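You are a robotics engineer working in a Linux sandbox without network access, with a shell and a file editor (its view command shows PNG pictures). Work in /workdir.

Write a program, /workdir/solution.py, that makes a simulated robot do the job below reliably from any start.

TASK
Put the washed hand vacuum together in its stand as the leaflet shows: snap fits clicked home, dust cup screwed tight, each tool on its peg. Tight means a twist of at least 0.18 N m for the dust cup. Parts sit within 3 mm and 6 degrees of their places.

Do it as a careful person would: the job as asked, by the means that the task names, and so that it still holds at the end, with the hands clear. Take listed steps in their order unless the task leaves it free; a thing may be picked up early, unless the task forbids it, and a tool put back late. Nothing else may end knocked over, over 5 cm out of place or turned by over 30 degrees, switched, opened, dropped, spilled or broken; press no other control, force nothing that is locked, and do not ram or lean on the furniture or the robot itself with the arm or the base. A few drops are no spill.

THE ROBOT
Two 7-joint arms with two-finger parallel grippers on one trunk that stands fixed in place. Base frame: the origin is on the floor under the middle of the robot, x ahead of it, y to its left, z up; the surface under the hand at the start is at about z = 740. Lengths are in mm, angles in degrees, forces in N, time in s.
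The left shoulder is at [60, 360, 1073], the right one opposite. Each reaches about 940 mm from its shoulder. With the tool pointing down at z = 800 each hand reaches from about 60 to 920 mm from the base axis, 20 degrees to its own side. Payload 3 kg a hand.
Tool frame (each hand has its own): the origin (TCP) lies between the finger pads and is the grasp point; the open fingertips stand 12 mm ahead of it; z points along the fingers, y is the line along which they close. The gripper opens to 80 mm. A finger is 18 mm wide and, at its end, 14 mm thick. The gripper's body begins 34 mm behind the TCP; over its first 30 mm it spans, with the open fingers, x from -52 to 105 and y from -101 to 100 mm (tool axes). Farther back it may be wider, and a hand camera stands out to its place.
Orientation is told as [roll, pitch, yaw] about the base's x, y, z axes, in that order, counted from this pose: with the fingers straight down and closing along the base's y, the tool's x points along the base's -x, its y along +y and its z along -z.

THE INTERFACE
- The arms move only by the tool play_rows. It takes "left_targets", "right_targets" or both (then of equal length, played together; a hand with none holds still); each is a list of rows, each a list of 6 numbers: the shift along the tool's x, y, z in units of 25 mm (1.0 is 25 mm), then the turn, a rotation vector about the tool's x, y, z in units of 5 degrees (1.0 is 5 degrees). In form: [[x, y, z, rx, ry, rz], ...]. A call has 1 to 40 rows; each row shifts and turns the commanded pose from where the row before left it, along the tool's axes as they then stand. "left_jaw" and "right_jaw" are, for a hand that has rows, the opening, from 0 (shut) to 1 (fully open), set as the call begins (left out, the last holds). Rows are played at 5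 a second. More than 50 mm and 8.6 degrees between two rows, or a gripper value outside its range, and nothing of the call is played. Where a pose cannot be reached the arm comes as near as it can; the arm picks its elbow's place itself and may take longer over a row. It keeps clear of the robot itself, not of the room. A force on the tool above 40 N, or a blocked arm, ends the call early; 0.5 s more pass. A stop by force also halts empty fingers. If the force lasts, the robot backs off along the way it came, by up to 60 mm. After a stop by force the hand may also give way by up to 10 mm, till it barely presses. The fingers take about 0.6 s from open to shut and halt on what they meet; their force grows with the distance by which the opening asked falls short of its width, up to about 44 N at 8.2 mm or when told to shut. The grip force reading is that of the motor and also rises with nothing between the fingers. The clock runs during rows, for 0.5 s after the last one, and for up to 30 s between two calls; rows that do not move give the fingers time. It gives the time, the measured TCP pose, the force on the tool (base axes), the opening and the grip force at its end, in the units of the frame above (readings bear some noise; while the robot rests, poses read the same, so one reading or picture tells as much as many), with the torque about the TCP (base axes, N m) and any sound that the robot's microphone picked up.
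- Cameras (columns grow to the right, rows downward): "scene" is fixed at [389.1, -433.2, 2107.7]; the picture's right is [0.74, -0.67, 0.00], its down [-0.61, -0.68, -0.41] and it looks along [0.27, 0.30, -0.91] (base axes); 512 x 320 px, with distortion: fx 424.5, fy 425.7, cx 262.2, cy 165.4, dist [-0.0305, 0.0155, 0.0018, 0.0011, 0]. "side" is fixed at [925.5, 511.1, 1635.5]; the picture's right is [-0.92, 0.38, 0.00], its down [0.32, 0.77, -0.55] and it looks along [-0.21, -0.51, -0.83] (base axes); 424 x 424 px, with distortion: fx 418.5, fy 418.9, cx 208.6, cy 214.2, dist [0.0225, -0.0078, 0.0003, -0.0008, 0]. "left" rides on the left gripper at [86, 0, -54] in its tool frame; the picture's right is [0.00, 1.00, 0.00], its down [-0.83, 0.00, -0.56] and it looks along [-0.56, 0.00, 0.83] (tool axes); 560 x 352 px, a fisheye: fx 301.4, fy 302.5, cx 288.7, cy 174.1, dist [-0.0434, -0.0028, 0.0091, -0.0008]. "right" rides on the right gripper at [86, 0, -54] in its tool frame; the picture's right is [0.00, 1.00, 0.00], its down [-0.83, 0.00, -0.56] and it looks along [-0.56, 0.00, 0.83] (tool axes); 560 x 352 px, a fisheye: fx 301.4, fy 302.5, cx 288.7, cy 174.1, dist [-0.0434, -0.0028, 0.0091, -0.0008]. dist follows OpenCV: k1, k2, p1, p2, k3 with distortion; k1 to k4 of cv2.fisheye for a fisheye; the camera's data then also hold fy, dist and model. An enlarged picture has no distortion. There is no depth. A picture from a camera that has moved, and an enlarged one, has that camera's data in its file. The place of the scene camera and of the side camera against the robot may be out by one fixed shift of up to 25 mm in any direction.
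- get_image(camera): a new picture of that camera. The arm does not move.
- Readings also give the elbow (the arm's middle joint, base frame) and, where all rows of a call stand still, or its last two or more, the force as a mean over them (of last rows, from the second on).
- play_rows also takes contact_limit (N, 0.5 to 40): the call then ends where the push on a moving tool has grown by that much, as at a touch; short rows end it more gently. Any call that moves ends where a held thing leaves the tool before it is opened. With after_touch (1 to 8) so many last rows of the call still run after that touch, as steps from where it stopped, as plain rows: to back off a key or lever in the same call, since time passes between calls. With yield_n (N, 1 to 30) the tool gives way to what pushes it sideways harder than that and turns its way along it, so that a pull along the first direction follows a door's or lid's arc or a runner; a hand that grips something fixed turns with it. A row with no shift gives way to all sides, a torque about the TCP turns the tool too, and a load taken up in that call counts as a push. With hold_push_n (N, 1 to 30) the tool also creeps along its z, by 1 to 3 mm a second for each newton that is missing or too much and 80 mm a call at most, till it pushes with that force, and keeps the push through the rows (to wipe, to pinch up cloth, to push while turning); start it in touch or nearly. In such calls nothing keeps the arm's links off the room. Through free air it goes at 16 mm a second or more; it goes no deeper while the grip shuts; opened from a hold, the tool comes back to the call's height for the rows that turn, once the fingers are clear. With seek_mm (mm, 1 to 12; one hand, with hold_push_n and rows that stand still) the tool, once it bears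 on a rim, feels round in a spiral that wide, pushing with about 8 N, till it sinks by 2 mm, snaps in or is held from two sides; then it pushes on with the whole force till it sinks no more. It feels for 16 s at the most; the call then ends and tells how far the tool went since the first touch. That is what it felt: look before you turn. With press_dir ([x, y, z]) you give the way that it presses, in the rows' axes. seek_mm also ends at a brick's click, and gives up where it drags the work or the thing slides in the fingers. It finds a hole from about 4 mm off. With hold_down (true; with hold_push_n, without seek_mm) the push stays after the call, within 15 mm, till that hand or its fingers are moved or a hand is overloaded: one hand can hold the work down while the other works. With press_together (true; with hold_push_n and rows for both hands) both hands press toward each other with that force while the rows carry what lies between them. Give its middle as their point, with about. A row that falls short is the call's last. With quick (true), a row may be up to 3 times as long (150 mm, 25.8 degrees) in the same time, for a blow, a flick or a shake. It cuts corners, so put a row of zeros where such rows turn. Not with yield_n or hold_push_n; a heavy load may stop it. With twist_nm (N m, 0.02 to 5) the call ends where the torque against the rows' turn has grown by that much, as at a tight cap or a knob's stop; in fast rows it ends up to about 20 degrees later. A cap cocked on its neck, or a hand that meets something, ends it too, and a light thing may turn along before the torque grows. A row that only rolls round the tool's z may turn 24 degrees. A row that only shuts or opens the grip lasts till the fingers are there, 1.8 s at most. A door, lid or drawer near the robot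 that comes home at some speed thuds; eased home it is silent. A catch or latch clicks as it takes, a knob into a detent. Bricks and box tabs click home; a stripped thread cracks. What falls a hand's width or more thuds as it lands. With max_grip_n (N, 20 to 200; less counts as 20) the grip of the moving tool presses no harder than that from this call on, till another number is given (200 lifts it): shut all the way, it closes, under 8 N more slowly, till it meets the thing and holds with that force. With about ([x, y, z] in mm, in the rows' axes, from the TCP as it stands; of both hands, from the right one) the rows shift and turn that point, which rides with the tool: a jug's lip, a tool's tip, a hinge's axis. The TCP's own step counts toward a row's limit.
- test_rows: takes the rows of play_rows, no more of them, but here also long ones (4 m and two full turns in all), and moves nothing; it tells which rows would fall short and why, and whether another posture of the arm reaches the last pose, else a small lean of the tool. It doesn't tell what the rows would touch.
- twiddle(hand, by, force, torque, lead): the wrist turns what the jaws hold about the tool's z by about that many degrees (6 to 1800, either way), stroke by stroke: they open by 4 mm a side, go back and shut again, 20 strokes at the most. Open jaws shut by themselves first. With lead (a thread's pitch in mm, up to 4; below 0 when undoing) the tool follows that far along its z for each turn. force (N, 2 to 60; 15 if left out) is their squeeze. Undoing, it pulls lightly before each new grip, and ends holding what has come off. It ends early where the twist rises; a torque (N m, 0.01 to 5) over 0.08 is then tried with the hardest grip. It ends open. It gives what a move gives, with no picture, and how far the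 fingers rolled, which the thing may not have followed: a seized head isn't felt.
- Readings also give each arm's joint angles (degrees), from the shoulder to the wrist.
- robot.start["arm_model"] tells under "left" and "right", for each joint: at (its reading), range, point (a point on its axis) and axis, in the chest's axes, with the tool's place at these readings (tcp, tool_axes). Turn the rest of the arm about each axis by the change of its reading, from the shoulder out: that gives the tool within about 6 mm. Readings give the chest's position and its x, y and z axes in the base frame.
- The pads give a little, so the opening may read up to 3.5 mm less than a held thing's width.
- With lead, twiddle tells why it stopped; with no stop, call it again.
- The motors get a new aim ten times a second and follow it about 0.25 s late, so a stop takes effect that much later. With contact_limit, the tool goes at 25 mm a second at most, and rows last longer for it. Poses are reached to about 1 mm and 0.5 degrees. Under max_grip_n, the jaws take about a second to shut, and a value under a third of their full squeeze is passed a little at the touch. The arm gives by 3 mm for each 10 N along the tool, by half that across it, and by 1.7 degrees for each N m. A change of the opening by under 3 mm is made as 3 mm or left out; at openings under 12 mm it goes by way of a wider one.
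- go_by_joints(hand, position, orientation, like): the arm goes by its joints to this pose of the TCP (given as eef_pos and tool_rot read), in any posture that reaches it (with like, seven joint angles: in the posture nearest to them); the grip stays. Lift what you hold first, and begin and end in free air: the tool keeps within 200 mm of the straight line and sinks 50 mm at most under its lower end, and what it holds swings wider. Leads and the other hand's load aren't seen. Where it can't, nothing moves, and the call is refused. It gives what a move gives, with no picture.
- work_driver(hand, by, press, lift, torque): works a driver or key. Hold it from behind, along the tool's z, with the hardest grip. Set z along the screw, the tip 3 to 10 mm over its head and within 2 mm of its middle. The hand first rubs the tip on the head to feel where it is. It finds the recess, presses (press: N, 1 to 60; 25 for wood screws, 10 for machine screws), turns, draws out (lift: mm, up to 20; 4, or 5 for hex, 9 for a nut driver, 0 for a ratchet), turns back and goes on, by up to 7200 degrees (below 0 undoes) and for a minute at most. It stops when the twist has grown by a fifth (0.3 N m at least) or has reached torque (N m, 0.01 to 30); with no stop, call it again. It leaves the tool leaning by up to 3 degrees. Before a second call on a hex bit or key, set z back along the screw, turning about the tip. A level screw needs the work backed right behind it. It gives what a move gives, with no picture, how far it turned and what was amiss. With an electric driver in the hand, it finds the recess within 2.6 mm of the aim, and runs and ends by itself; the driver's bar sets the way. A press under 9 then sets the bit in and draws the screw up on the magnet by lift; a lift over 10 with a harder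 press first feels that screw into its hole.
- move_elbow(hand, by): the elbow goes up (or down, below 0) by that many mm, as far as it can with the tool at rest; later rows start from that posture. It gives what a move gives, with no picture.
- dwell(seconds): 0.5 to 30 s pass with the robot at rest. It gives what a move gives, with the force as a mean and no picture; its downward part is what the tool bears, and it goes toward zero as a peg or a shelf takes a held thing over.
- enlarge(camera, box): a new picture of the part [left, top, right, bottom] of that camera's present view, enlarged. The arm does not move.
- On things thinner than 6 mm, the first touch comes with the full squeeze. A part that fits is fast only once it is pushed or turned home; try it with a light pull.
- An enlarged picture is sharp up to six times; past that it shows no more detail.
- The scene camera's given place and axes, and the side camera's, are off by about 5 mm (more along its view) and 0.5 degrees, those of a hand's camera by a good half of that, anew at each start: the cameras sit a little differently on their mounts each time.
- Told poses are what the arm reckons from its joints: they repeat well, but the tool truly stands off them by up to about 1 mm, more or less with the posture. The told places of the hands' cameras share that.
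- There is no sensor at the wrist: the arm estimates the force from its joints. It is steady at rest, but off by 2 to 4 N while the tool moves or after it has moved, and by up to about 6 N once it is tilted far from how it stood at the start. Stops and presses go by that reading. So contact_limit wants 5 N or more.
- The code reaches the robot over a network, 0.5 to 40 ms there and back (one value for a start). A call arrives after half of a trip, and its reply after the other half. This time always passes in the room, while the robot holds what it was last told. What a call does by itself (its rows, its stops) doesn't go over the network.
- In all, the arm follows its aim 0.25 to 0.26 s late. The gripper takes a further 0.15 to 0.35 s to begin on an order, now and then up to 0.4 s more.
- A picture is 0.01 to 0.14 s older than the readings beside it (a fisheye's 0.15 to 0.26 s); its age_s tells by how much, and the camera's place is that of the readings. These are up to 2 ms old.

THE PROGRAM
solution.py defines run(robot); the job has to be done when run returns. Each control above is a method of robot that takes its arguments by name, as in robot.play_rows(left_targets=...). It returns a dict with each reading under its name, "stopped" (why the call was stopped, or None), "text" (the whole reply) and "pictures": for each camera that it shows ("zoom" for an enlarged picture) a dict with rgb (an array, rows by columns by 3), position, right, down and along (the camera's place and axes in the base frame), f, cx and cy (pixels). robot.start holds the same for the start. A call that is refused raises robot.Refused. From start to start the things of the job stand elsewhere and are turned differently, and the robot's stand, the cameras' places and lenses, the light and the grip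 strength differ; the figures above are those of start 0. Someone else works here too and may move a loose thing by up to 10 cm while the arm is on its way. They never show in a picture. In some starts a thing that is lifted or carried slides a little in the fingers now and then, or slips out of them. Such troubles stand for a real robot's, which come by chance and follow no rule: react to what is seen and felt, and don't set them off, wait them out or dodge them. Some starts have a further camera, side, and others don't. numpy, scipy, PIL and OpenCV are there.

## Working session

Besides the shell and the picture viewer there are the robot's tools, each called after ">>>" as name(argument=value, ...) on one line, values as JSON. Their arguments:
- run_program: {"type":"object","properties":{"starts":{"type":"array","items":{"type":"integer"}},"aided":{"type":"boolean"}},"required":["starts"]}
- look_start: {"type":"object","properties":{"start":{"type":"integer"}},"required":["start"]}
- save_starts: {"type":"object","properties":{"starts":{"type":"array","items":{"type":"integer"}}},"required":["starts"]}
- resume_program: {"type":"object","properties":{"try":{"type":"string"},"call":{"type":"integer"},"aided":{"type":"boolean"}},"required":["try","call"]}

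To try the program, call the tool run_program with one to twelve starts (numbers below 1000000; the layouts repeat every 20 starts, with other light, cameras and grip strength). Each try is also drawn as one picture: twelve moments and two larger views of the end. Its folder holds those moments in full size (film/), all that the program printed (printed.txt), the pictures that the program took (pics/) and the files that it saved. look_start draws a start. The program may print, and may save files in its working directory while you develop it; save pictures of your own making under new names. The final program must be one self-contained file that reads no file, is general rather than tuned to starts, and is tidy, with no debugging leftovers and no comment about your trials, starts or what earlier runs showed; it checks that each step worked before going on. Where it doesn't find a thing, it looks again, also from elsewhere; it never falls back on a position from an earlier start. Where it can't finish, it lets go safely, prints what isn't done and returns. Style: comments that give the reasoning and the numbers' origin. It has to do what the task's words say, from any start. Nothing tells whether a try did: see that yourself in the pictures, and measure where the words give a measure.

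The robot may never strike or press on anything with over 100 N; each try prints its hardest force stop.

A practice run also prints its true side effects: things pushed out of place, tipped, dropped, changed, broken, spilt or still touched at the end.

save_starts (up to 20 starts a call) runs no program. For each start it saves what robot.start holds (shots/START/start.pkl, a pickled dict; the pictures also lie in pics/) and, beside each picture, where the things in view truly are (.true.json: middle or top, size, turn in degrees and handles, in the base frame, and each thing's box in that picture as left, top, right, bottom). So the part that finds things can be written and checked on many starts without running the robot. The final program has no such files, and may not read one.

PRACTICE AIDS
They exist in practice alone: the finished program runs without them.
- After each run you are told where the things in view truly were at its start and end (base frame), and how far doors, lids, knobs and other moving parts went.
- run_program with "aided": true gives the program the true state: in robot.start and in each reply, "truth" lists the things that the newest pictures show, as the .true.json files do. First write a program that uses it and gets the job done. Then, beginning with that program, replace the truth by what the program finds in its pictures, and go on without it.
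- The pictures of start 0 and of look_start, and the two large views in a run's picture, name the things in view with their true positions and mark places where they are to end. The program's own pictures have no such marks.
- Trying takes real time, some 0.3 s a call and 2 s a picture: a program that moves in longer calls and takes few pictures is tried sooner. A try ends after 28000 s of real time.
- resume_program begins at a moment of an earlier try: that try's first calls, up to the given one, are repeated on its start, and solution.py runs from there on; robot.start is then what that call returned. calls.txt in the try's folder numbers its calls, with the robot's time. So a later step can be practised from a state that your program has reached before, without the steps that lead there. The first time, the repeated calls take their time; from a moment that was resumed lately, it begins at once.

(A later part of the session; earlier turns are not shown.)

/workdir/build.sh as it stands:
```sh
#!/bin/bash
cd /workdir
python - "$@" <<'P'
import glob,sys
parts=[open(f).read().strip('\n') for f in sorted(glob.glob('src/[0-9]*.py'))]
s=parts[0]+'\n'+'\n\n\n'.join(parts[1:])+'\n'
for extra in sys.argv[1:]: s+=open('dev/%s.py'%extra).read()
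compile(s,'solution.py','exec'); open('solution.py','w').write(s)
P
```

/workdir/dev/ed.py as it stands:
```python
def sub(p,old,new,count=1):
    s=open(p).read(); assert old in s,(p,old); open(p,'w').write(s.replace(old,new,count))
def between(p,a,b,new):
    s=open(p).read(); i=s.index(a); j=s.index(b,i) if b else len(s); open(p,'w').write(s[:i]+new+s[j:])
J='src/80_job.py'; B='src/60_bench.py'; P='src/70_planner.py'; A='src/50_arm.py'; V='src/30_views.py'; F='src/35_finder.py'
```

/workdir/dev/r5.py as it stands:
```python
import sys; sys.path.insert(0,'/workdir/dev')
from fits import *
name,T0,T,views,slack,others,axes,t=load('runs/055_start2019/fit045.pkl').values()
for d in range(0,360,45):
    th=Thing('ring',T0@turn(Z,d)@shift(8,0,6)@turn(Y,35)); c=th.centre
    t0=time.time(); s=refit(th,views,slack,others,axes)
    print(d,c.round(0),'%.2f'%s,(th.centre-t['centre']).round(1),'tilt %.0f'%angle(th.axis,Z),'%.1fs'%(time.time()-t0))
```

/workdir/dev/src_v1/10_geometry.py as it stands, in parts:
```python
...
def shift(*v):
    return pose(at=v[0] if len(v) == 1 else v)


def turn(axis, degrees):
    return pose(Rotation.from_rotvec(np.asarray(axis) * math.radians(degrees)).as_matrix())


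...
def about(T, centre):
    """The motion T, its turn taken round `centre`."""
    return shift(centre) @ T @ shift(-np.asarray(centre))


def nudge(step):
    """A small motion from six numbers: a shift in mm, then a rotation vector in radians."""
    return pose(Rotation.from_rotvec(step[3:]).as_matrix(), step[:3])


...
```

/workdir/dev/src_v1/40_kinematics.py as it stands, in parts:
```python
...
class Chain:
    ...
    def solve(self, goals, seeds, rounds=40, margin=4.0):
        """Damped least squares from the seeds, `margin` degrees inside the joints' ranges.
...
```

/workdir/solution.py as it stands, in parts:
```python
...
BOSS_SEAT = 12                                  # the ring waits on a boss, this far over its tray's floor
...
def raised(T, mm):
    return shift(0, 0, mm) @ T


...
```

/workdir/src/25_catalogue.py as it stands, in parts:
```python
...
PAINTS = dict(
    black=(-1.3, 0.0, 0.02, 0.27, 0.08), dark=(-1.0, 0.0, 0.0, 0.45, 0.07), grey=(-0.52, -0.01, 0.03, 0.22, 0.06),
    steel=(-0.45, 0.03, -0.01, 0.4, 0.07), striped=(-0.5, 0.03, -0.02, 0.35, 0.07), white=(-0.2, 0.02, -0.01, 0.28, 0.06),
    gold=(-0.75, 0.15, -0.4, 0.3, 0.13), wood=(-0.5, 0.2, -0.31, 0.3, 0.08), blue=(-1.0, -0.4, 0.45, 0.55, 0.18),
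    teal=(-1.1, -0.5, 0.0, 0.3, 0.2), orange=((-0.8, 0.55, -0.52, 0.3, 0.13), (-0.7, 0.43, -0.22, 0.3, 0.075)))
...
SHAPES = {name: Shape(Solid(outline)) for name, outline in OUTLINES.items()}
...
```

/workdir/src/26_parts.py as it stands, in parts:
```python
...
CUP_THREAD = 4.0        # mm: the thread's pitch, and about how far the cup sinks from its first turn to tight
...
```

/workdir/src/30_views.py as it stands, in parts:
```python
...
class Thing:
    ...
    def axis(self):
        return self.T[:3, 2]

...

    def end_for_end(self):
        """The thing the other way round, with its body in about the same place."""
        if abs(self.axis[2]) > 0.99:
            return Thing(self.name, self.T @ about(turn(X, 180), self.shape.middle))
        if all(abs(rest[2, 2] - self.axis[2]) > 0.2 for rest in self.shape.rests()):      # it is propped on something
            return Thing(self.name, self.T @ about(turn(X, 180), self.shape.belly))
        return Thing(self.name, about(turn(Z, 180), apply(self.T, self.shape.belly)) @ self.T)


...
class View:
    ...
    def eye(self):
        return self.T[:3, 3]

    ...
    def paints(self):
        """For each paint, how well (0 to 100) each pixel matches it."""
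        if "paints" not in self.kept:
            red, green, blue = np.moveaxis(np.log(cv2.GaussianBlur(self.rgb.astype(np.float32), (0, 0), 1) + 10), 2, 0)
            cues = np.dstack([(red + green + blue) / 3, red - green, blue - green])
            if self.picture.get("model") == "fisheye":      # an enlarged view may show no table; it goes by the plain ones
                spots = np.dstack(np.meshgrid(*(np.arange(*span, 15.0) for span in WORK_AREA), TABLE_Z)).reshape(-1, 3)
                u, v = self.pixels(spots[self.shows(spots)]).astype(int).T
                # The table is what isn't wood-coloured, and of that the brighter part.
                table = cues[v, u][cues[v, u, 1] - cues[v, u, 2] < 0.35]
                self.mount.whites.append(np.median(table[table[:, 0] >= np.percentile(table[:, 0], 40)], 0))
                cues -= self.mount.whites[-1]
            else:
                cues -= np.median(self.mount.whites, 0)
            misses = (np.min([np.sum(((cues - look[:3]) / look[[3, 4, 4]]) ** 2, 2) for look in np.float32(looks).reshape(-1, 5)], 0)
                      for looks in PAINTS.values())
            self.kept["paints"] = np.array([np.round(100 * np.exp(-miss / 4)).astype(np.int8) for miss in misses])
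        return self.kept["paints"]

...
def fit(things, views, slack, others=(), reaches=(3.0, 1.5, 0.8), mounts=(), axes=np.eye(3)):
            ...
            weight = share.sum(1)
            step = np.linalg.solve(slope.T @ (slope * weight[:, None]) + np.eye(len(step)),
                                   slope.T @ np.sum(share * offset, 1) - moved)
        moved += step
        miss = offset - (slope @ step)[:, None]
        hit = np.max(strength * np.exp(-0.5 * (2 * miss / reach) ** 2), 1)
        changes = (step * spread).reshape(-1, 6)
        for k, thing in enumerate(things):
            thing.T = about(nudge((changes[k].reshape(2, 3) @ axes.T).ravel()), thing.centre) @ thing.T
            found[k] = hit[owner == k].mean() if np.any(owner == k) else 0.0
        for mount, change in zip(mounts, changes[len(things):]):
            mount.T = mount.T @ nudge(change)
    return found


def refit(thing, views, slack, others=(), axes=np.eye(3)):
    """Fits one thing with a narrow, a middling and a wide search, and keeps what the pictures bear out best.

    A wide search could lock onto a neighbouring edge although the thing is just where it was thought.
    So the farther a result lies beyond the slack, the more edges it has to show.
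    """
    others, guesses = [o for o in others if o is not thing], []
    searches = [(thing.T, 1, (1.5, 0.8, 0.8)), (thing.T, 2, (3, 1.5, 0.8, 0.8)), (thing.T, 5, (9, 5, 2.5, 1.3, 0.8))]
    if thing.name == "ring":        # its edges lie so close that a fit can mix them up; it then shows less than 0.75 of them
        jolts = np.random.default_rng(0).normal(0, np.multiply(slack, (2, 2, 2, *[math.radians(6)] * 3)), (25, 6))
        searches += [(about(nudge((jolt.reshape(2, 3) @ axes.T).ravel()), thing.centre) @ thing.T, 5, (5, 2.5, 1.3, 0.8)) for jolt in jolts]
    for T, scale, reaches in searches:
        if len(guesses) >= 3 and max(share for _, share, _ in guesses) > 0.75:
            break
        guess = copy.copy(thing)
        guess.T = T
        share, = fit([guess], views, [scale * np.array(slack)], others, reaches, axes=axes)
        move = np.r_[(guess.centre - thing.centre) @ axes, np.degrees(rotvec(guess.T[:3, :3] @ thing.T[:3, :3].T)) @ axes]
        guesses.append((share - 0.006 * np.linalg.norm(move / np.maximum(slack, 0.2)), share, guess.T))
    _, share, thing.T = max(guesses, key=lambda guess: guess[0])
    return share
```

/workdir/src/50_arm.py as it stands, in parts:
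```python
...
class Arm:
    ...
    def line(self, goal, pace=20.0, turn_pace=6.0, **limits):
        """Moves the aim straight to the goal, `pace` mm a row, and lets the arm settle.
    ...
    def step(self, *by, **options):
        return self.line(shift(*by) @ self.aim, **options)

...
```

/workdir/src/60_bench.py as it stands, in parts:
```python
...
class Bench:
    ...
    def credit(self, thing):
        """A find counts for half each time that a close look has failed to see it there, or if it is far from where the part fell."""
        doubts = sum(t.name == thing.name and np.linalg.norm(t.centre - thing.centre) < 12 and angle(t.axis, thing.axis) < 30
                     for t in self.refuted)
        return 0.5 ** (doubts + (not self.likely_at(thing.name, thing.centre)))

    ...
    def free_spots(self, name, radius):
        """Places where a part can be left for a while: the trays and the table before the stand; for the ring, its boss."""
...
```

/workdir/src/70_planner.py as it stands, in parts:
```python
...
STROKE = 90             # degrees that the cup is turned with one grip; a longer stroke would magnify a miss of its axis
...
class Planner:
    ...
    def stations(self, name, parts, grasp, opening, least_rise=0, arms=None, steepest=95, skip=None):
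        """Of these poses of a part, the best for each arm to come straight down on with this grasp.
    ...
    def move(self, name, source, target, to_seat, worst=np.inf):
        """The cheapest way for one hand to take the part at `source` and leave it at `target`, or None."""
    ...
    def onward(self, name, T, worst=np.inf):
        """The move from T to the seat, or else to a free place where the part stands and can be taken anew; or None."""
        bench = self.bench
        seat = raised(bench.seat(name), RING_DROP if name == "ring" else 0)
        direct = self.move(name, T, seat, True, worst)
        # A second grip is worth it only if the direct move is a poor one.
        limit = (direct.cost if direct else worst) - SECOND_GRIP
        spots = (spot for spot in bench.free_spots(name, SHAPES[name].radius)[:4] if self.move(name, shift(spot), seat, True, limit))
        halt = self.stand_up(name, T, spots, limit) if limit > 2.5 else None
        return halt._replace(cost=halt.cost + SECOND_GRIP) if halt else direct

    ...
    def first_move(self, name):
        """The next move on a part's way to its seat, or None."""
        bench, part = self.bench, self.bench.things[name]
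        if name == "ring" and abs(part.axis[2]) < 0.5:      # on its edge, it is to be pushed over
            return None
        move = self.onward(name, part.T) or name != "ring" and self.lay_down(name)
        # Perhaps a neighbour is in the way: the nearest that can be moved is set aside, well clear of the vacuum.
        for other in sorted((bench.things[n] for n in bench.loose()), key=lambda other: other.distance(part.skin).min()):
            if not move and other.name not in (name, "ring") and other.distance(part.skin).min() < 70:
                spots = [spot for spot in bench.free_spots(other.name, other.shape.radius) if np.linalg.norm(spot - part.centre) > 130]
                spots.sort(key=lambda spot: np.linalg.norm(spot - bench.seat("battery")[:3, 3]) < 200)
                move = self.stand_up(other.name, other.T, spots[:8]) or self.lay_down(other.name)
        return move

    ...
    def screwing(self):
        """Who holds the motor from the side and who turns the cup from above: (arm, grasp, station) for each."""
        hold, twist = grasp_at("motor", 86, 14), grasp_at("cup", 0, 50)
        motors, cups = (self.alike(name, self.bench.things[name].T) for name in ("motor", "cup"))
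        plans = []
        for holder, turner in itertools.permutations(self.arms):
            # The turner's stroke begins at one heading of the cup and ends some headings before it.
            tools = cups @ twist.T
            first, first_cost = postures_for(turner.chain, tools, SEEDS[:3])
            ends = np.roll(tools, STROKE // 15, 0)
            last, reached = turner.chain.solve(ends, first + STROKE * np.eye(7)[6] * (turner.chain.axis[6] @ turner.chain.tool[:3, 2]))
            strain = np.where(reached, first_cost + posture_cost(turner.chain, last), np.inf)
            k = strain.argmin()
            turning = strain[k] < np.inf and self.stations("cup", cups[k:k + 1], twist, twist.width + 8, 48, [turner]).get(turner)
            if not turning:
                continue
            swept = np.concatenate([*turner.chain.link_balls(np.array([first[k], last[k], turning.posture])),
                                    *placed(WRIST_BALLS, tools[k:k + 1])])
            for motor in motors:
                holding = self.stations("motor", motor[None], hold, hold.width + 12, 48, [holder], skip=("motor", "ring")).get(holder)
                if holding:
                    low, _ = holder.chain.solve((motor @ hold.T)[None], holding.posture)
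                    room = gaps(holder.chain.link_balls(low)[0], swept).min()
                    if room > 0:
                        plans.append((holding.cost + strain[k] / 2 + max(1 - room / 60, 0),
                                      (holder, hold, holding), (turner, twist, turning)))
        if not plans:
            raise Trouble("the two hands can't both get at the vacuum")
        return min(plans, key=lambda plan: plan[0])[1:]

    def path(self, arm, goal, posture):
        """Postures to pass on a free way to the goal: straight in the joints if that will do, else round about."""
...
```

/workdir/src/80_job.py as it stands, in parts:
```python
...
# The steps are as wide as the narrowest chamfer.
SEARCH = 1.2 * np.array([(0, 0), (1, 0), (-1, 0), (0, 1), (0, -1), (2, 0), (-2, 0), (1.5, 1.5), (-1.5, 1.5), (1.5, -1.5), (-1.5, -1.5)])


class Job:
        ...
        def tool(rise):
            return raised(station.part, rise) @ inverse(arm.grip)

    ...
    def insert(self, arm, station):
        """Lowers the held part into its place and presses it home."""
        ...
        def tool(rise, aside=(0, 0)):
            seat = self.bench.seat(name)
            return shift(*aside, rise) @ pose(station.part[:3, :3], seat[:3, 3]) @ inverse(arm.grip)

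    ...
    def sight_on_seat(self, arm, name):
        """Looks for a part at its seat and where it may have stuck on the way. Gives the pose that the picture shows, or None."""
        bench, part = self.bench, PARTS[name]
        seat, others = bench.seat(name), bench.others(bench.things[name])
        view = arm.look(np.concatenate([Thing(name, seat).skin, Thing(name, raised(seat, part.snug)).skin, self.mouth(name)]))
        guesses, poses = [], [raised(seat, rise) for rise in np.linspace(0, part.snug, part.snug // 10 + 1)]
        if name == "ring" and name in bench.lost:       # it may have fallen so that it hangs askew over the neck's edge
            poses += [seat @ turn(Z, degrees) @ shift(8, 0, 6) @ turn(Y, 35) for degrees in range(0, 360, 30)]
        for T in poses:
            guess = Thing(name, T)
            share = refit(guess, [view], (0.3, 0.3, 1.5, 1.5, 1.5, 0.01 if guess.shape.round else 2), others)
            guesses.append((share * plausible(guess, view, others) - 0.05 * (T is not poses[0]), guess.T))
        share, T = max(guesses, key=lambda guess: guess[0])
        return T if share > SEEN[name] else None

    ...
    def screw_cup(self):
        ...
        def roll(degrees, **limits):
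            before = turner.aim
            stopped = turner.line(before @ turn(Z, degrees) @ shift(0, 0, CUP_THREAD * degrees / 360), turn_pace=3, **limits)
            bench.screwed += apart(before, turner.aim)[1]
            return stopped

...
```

```bash
cd /workdir && python - <<'E'
import sys; sys.path.insert(0,'dev')
from ed import *
sub(V,'''            misses = (np.min([np.sum(((cues - look[:3]) / look[[3, 4, 4]]) ** 2, 2) for look in np.float32(looks).reshape(-1, 5)], 0)
                      for looks in PAINTS.values())
''','''            misses = (np.min([np.sum(((cues - look[:3]) / look[[3, 4, 4]]) ** 2, 2)
                              for look in np.float32(looks).reshape(-1, 5)], 0) for looks in PAINTS.values())
''')
sub(V,'''        searches += [(about(nudge((jolt.reshape(2, 3) @ axes.T).ravel()), thing.centre) @ thing.T, 5, (5, 2.5, 1.3, 0.8)) for jolt in jolts]
''','''        searches += [(thing.nudged(jolt, axes), 5, (5, 2.5, 1.3, 0.8)) for jolt in jolts]
''')
sub(V,'''            thing.T = about(nudge((changes[k].reshape(2, 3) @ axes.T).ravel()), thing.centre) @ thing.T
''','''            thing.T = thing.nudged(changes[k], axes)
''')
sub(V,'''    def end_for_end(self):''','''    def nudged(self, step, axes):
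        """The pose after a small shift along these axes and a small turn about them, round the middle."""
        return about(nudge((step.reshape(2, 3) @ axes.T).ravel()), self.centre) @ self.T

    def end_for_end(self):''')
sub(B,'''        """A find counts for half each time that a close look has failed to see it there, or if it is far from where the part fell."""''',
'''        """A find counts for half each time that a close look has missed it there, and if it is far from where the part fell."""''')
sub(P,'''        spots = (spot for spot in bench.free_spots(name, SHAPES[name].radius)[:4] if self.move(name, shift(spot), seat, True, limit))
''','''        spots = (spot for spot in bench.free_spots(name, SHAPES[name].radius)[:4]
                 if self.move(name, shift(spot), seat, True, limit))
''')
sub(P,'''                spots = [spot for spot in bench.free_spots(other.name, other.shape.radius) if np.linalg.norm(spot - part.centre) > 130]
''','''                spots = [spot for spot in bench.free_spots(other.name, other.shape.radius)
                         if np.linalg.norm(spot - part.centre) > 130]
''')
sub(P,'''            last, reached = turner.chain.solve(ends, first + STROKE * np.eye(7)[6] * (turner.chain.axis[6] @ turner.chain.tool[:3, 2]))
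''','''            wrist_roll = np.eye(7)[6] * (turner.chain.axis[6] @ turner.chain.tool[:3, 2])
            last, reached = turner.chain.solve(ends, first + STROKE * wrist_roll)
''')
sub(P,'''                holding = self.stations("motor", motor[None], hold, hold.width + 12, 48, [holder], skip=("motor", "ring")).get(holder)
''','''                holding = self.stations("motor", motor[None], hold, hold.width + 12, 48, [holder],
                                        skip=("motor", "ring")).get(holder)
''')
sub(J,'''SEARCH = 1.2 * np.array([(0, 0), (1, 0), (-1, 0), (0, 1), (0, -1), (2, 0), (-2, 0), (1.5, 1.5), (-1.5, 1.5), (1.5, -1.5), (-1.5, -1.5)])''',
'''SEARCH = 1.2 * np.array([(0, 0), (1, 0), (-1, 0), (0, 1), (0, -1), (2, 0), (-2, 0),
                         (1.5, 1.5), (-1.5, 1.5), (1.5, -1.5), (-1.5, -1.5)])''')
sub(J,'''"""Looks for a part at its seat and where it may have stuck on the way. Gives the pose that the picture shows, or None."""''','''"""Looks for a part at its seat and where it may have stuck on the way. Gives the pose seen, or None."""''')
E
./build.sh; awk 'length>130{print FILENAME": "FNR": "length}' src/*.py; export OMP_NUM_THREADS=1; python dev/r5.py | head -5; cat src/20_solids.py src/40_kinematics.py
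```

```text
src/80_job.py: 455: 131
0 [728. 107. 881.] 0.51 [  1.7 -19.4 -10.8] tilt 28 0.7s
45 [735. 110. 881.] 0.41 [  5.5 -16.5  -9.4] tilt 33 0.6s
90 [738. 117. 881.] 0.47 [ 7.2 -9.2 -5.8] tilt 22 1.0s
135 [735. 123. 881.] 0.56 [ 3.4 -3.7 -8. ] tilt 27 0.6s
180 [728. 126. 881.] 0.91 [0.5 0.9 0.3] tilt 42 0.1s
# ======================================================================================
# Shapes
# ======================================================================================

class Solid:
    """A turned body round the z axis.

    The outline is a closed list of (radius, height, paint), running up the outside and down the
    inside; the paint is that of the band that begins there. Two more numbers in a row pull that
    section apart along x and y into a rounded rectangle (flat nozzles, plates).
    """
    CELL, PAD = 0.25, 8.0       # grid and border of the distance map of the section

    def __init__(self, outline, at=(0, 0, 0), spacing=1.5):
        self.at, self.spacing = np.array(at, float), spacing
        self.rows = np.array([(r, z, *(more or (0, 0))) for r, z, _, *more in outline], float)
        self.paints = [row[2] for row in outline]
        r, z = self.rows[:, 0], self.rows[:, 1]
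        self.floor = z.min() - self.PAD
        size = np.array([z.max() + self.PAD - self.floor, r.max() + 2 * self.PAD]) / self.CELL
        mask = np.zeros(size.astype(int) + 1, np.uint8)
        # The section is drawn across the axis, so that the axis doesn't count as a surface.
        corners = np.c_[np.where(r > 0, r + self.PAD, 0), z - self.floor] / self.CELL
        cv2.fillPoly(mask, [np.round(corners).astype(np.int32)], 1)
        outside, inside = (cv2.distanceTransform(m, cv2.DIST_L2, 5) for m in (1 - mask, mask))
        self.section = (outside - np.maximum(inside - 1, 0)) * self.CELL
        outer = self.rows[r > 0]
        self.stretch = outer[np.argsort(outer[:, 1], kind="stable")][:, 1:] if outer[:, 2:].any() else None

    def distance(self, points):
        """Distance of points from the surface, below zero inside."""
        x, y, z = np.moveaxis(points - self.at, -1, 0)
        if self.stretch is not None:
            heights, along_x, along_y = self.stretch.T
            x = np.maximum(np.abs(x) - np.interp(z, heights, along_x), 0)
            y = np.maximum(np.abs(y) - np.interp(z, heights, along_y), 0)
        row, col = (z - self.floor) / self.CELL, (np.hypot(x, y) + self.PAD) / self.CELL
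        i, j = np.clip(row, 0, self.section.shape[0] - 1), np.minimum(col, self.section.shape[1] - 1)
        near = self.section[(i + 0.5).astype(int), (j + 0.5).astype(int)]
        beyond = np.hypot(row - i, col - j) * self.CELL
        return np.where(beyond > 0, np.maximum(np.hypot(near, beyond), near + 0.8 * beyond), near)

    def surface(self):
        """Samples a fine mesh. Gives two lists of batches of points.

        On its edges: place, tangent, the normals of the two faces that meet there, and whether that is a
        crease or a change of paint. On its faces: place, normal, paint and area.
        """
        spacing, quarter = self.spacing, np.linspace(0, 90, 13)
        phi = np.radians(np.concatenate([quarter + 90 * k for k in range(4)]))
        corner = np.repeat([[1, 1], [-1, 1], [-1, -1], [1, -1]], len(quarter), axis=0)
        ray = np.c_[np.cos(phi), np.sin(phi)]
        mesh = np.array([np.c_[r * ray + corner * (max(ex, 1e-3), max(ey, 1e-3)), np.full(len(phi), z)]
                         for r, z, ex, ey in self.rows]) + self.at
        round_ = np.roll(mesh, -1, 1) - mesh
        up = np.roll(mesh, -1, 0) - mesh
        normal = unit(np.cross(unit(round_) + unit(np.roll(round_, -1, 0)), up + np.roll(up, -1, 1)))
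        edges, faces = [], []
        for i, (r, *_) in enumerate(self.rows):
            if r > 0:
                length = np.r_[0, np.cumsum(np.linalg.norm(round_[i], axis=1))]
                s = np.arange(spacing / 2, length[-1], spacing)
                k = np.searchsorted(length, s) - 1
                tangent = unit(round_[i, k])
                sharp = (np.sum(normal[i, k] * normal[i - 1, k], 1) < math.cos(math.radians(28))) \
                    | (self.paints[i] != self.paints[i - 1])
                edges.append((mesh[i, k] + tangent * (s - length[k])[:, None], tangent, normal[i, k], normal[i - 1, k], sharp))
            if r > 0 or self.rows[(i + 1) % len(self.rows), 0] > 0:
                count = math.ceil(np.linalg.norm(up[i], axis=1).max() / spacing)
                for share in (np.arange(count) + 0.5) / count:
                    points = mesh[i] + share * up[i]
                    edges.append((points, unit(up[i]), normal[i], np.roll(normal[i], 1, 0), np.zeros(len(phi), bool)))
                    for part in np.arange(0.5, 8) / 8:
                        faces.append((points + part * (round_[i] + share * (np.roll(up[i], -1, 0) - up[i])),
                                      normal[i], np.full(len(phi), list(PAINTS).index(self.paints[i])),
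                                      np.linalg.norm(round_[i] * (1 - share) + round_[(i + 1) % len(mesh)] * share, axis=1)
                                      * np.linalg.norm(up[i], axis=1) / count))
        return edges, faces


class Shape:
    """One or more solids that make up a thing."""

    def __init__(self, *solids):
        self.solids = solids
        edges, faces = (itertools.chain(*batches) for batches in zip(*(solid.surface() for solid in solids)))
        self.edge_at, self.tangent, self.normal_a, self.normal_b, self.sharp = map(np.concatenate, zip(*edges))
        at, normal, paint, area = map(np.concatenate, zip(*faces))
        # 1200 points spread by area serve for colours and for clearances.
        pick = np.searchsorted(np.cumsum(area) / area.sum(), np.random.default_rng(0).random(1200))
        self.skin, self.skin_normal, self.skin_paint = at[pick], normal[pick], paint[pick]
        low, high = self.edge_at.min(0), self.edge_at.max(0)
        self.middle, self.height = (low + high) / 2, high[2]
        self.bound = np.linalg.norm(self.edge_at - self.middle, axis=1).max()
        radii = np.hypot(*self.edge_at[:, :2].T)
        self.radius = radii.max()
        widest = self.edge_at[radii > 0.9 * self.radius, 2]
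        self.belly = (widest.min() + widest.max()) / 2 * Z      # the middle of its body, without any neck
        self.round = len(solids) == 1 and solids[0].stretch is None
        self.sketches = {}

    def distance(self, points):
        return np.min([s.distance(points) for s in self.solids], axis=0)

    def blocks(self, points, eye):
        """Which of the points the shape hides from the eye (all in its own frame)."""
        ray = unit(eye - points)
        along = np.sum((self.middle - points) * ray, 1)
        half = np.sqrt(np.maximum(self.bound ** 2 - np.sum((self.middle - points) ** 2, 1) + along ** 2, 0))
        go, stop = np.maximum(along - half, 0.8), np.minimum(along + half, np.linalg.norm(eye - points, axis=1))
        hidden = np.zeros(len(points), bool)
        live = np.flatnonzero(go < stop)
        while len(live):
            gap = self.distance(points[live] + go[live, None] * ray[live])
            hidden[live[gap < -0.2]] = True
            go[live] += np.maximum(0.8 * gap, 1.0)
            live = live[(gap >= -0.2) & (go[live] < stop[live])]
        return hidden

    def edges_seen_from(self, eye):
        """Indices of the edge points that show: outlines, creases and changes of paint."""
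        sight = eye - self.edge_at
        a, b = np.sum(sight * self.normal_a, 1) > 0, np.sum(sight * self.normal_b, 1) > 0
        index = np.flatnonzero((a != b) | (self.sharp & a))
        return index[~self.blocks(self.edge_at[index], eye)]

    def skin_seen_from(self, eye):
        facing = np.sum(unit(eye - self.skin) * self.skin_normal, 1)
        index = np.flatnonzero(facing > 0.35)
        return index[~self.blocks(self.skin[index], eye)]

    def sketch(self, direction):
        """A few edge points and skin points that show from about this direction, for the coarse search."""
        key = tuple(np.round(4 * unit(direction)))
        if key not in self.sketches:
            eye = self.middle + 400 * unit(np.array(key))
            edges = np.random.default_rng(0).permutation(self.edges_seen_from(eye))
            self.sketches[key] = edges[:60], self.skin_seen_from(eye)[:30]
        return self.sketches[key]

    def grounded(self, T):
        """The shape turned by T, with its middle over the origin and its lowest point at height 0."""
        return shift(*-apply(T, self.middle)[:2], -(self.edge_at @ T[2, :3]).min()) @ T

    def rests(self):
        """The ways the shape can rest on a flat top, standing first."""
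        rests, weight = [], self.skin.mean(0)
        for roll in (0,) if self.round else (0, 90):
            turns = [turn(Y, tilt) @ turn(Z, roll) for tilt in range(0, 181, 2)]
            height = np.array([((weight - self.edge_at) @ T[2, :3]).max() for T in turns])
            lowest = np.flatnonzero(height <= minimum_filter(height, 9, mode="mirror"))
            rests += [self.grounded(turns[k]) for k in lowest if roll == 0 or 0 < k < len(turns) - 1]
        return rests

    def slants(self):
        """Poses between those, for when it is propped on something."""
        return [self.grounded(turn(Y, tilt)) for tilt in (22, 45, 68, 112, 135, 158)]
# ======================================================================================
# Arm kinematics
# ======================================================================================

class Chain:
    """One arm's joints, from the model in robot.start. Works on many postures at once."""

    def __init__(self, model, chest, outward):
        self.outward = outward
        self.zero = np.array(model["at"], float)
        self.low, self.high = np.array(model["range"], float).T
        self.point = apply(chest, np.array(model["point"], float))
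        self.axis = unit(np.array(model["axis"], float) @ chest[:3, :3].T)
        self.tool = chest @ pose(Rotation.from_matrix(np.transpose(model["tool_axes"])).as_matrix(), model["tcp"])
        self.cross = np.array([np.cross(np.eye(3), a) for a in self.axis])

    def forward(self, joints):
        """Tool poses (n, 4, 4), and each joint's point and axis (n, 7, 3)."""
        q = np.radians(joints - self.zero)[..., None, None]
        turns = np.eye(3) + np.sin(q) * self.cross + (1 - np.cos(q)) * (self.cross @ self.cross)
        R, t = np.broadcast_to(np.eye(3), (len(joints), 3, 3)), np.zeros((len(joints), 3))
        points, axes = [], []
        for j in range(7):
            points.append(R @ self.point[j] + t)
            axes.append(R @ self.axis[j])
            R = R @ turns[:, j]
            t = points[-1] - R @ self.point[j]
        T = np.tile(np.eye(4), (len(joints), 1, 1))
        T[:, :3, :3], T[:, :3, 3] = R @ self.tool[:3, :3], R @ self.tool[:3, 3] + t
        return T, np.stack(points, 1), np.stack(axes, 1)

    def link_balls(self, joints):
        """Balls (n, 9, 4) round the arm from the wrist to the upper arm, with 10 mm to spare."""
        T, points, axes = self.forward(joints)
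        wrist, elbow = points[:, 5], points[:, 3]
        back, plate = unit(elbow - wrist), -self.outward * axes[:, 5]       # the forearm bulges to one side
        balls = [(wrist, 60), ((wrist + T[:, :3, 3] - 207 * T[:, :3, 2]) / 2, 55), (wrist + 82 * plate, 50),
                 (wrist + 82 * plate + 70 * back, 45), (wrist + 65 * plate + 145 * back, 50),
                 (wrist + 25 * plate + 220 * back, 60), (wrist + 300 * back, 70), (elbow, 75),
                 ((elbow + points[:, 1]) / 2, 80)]
        return np.stack([np.c_[centre, np.full(len(centre), radius + 10)] for centre, radius in balls], 1)

    def solve(self, goals, seeds, rounds=40, margin=4.0):
        """Damped least squares from the seeds, `margin` degrees inside the joints' ranges.

        Gives the postures, and which of them reach their goals.
        """
        q = np.array(np.broadcast_to(seeds, (len(goals), 7)), float)
        low, high = self.low + margin, self.high - margin
        live = np.arange(len(q))
        for _ in range(rounds):
            T, points, axes = self.forward(q[live])
            # 200 mm count as much as one radian: the hand's length from the wrist.
            error = np.c_[(goals[live, :3, 3] - T[:, :3, 3]) / 200,
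                          rotvec(goals[live, :3, :3] @ T[:, :3, :3].transpose(0, 2, 1))]
            size = np.linalg.norm(error, axis=1)
            go = size > 0.002
            live, error, size = live[go], error[go], size[go]
            if not len(live):
                break
            J = np.concatenate([np.cross(axes[go], T[go, None, :3, 3] - points[go]) / 200, axes[go]], 2)
            for _ in range(2):      # a joint that the step would take out of its range drops out
                damping = (0.001 + 0.05 * size ** 2)[:, None, None] * np.eye(6)
                step = np.degrees(J @ np.linalg.solve(J.transpose(0, 2, 1) @ J + damping, error[..., None]))[..., 0]
                J = J * ~(((q[live] <= low) & (step < 0)) | ((q[live] >= high) & (step > 0)))[..., None]
            step *= np.minimum(1, 25 / np.maximum(np.abs(step).max(1, keepdims=True), 1e-9))
            q[live] = np.clip(q[live] + step, low, high)
        reached = np.ones(len(q), bool)
        reached[live] = False
        return q, reached
```

```bash
cd /workdir && python - <<'E'
import sys; sys.path.insert(0,'dev')
from ed import *
sub(J,'''            stopped = turner.line(before @ turn(Z, degrees) @ shift(0, 0, CUP_THREAD * degrees / 360), turn_pace=3, **limits)
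''','''            stopped = turner.line(before @ turn(Z, degrees) @ shift(0, 0, CUP_THREAD * degrees / 360), turn_pace=3, **limits)
''')
E
sed -n 455p src/80_job.py
```

```text
                    bench.things[name].T, bench.lost[name] = raised(bench.things["boss"].T, BOSS_SEAT), bench.things["boss"].centre
```

```bash
cd /workdir && python - <<'E'
import sys; sys.path.insert(0,'dev')
from ed import *
sub(J,'''                    bench.things[name].T, bench.lost[name] = raised(bench.things["boss"].T, BOSS_SEAT), bench.things["boss"].centre
''','''                    boss = bench.things["boss"]
                    bench.things[name].T, bench.lost[name] = raised(boss.T, BOSS_SEAT), boss.centre
''')
E
./build.sh; cp solution.py dev/final_v2.py; rm -rf dev/src_v2; cp -r src dev/src_v2; tail -5 solution.py
```

```text
        except Exception as trouble:        # whatever it was, the hands must not be left in the work
            print(trouble)
            setbacks[job.bench.due()] += 1
            job.recover()
    print("Not done:", "; ".join(job.undone()))
```

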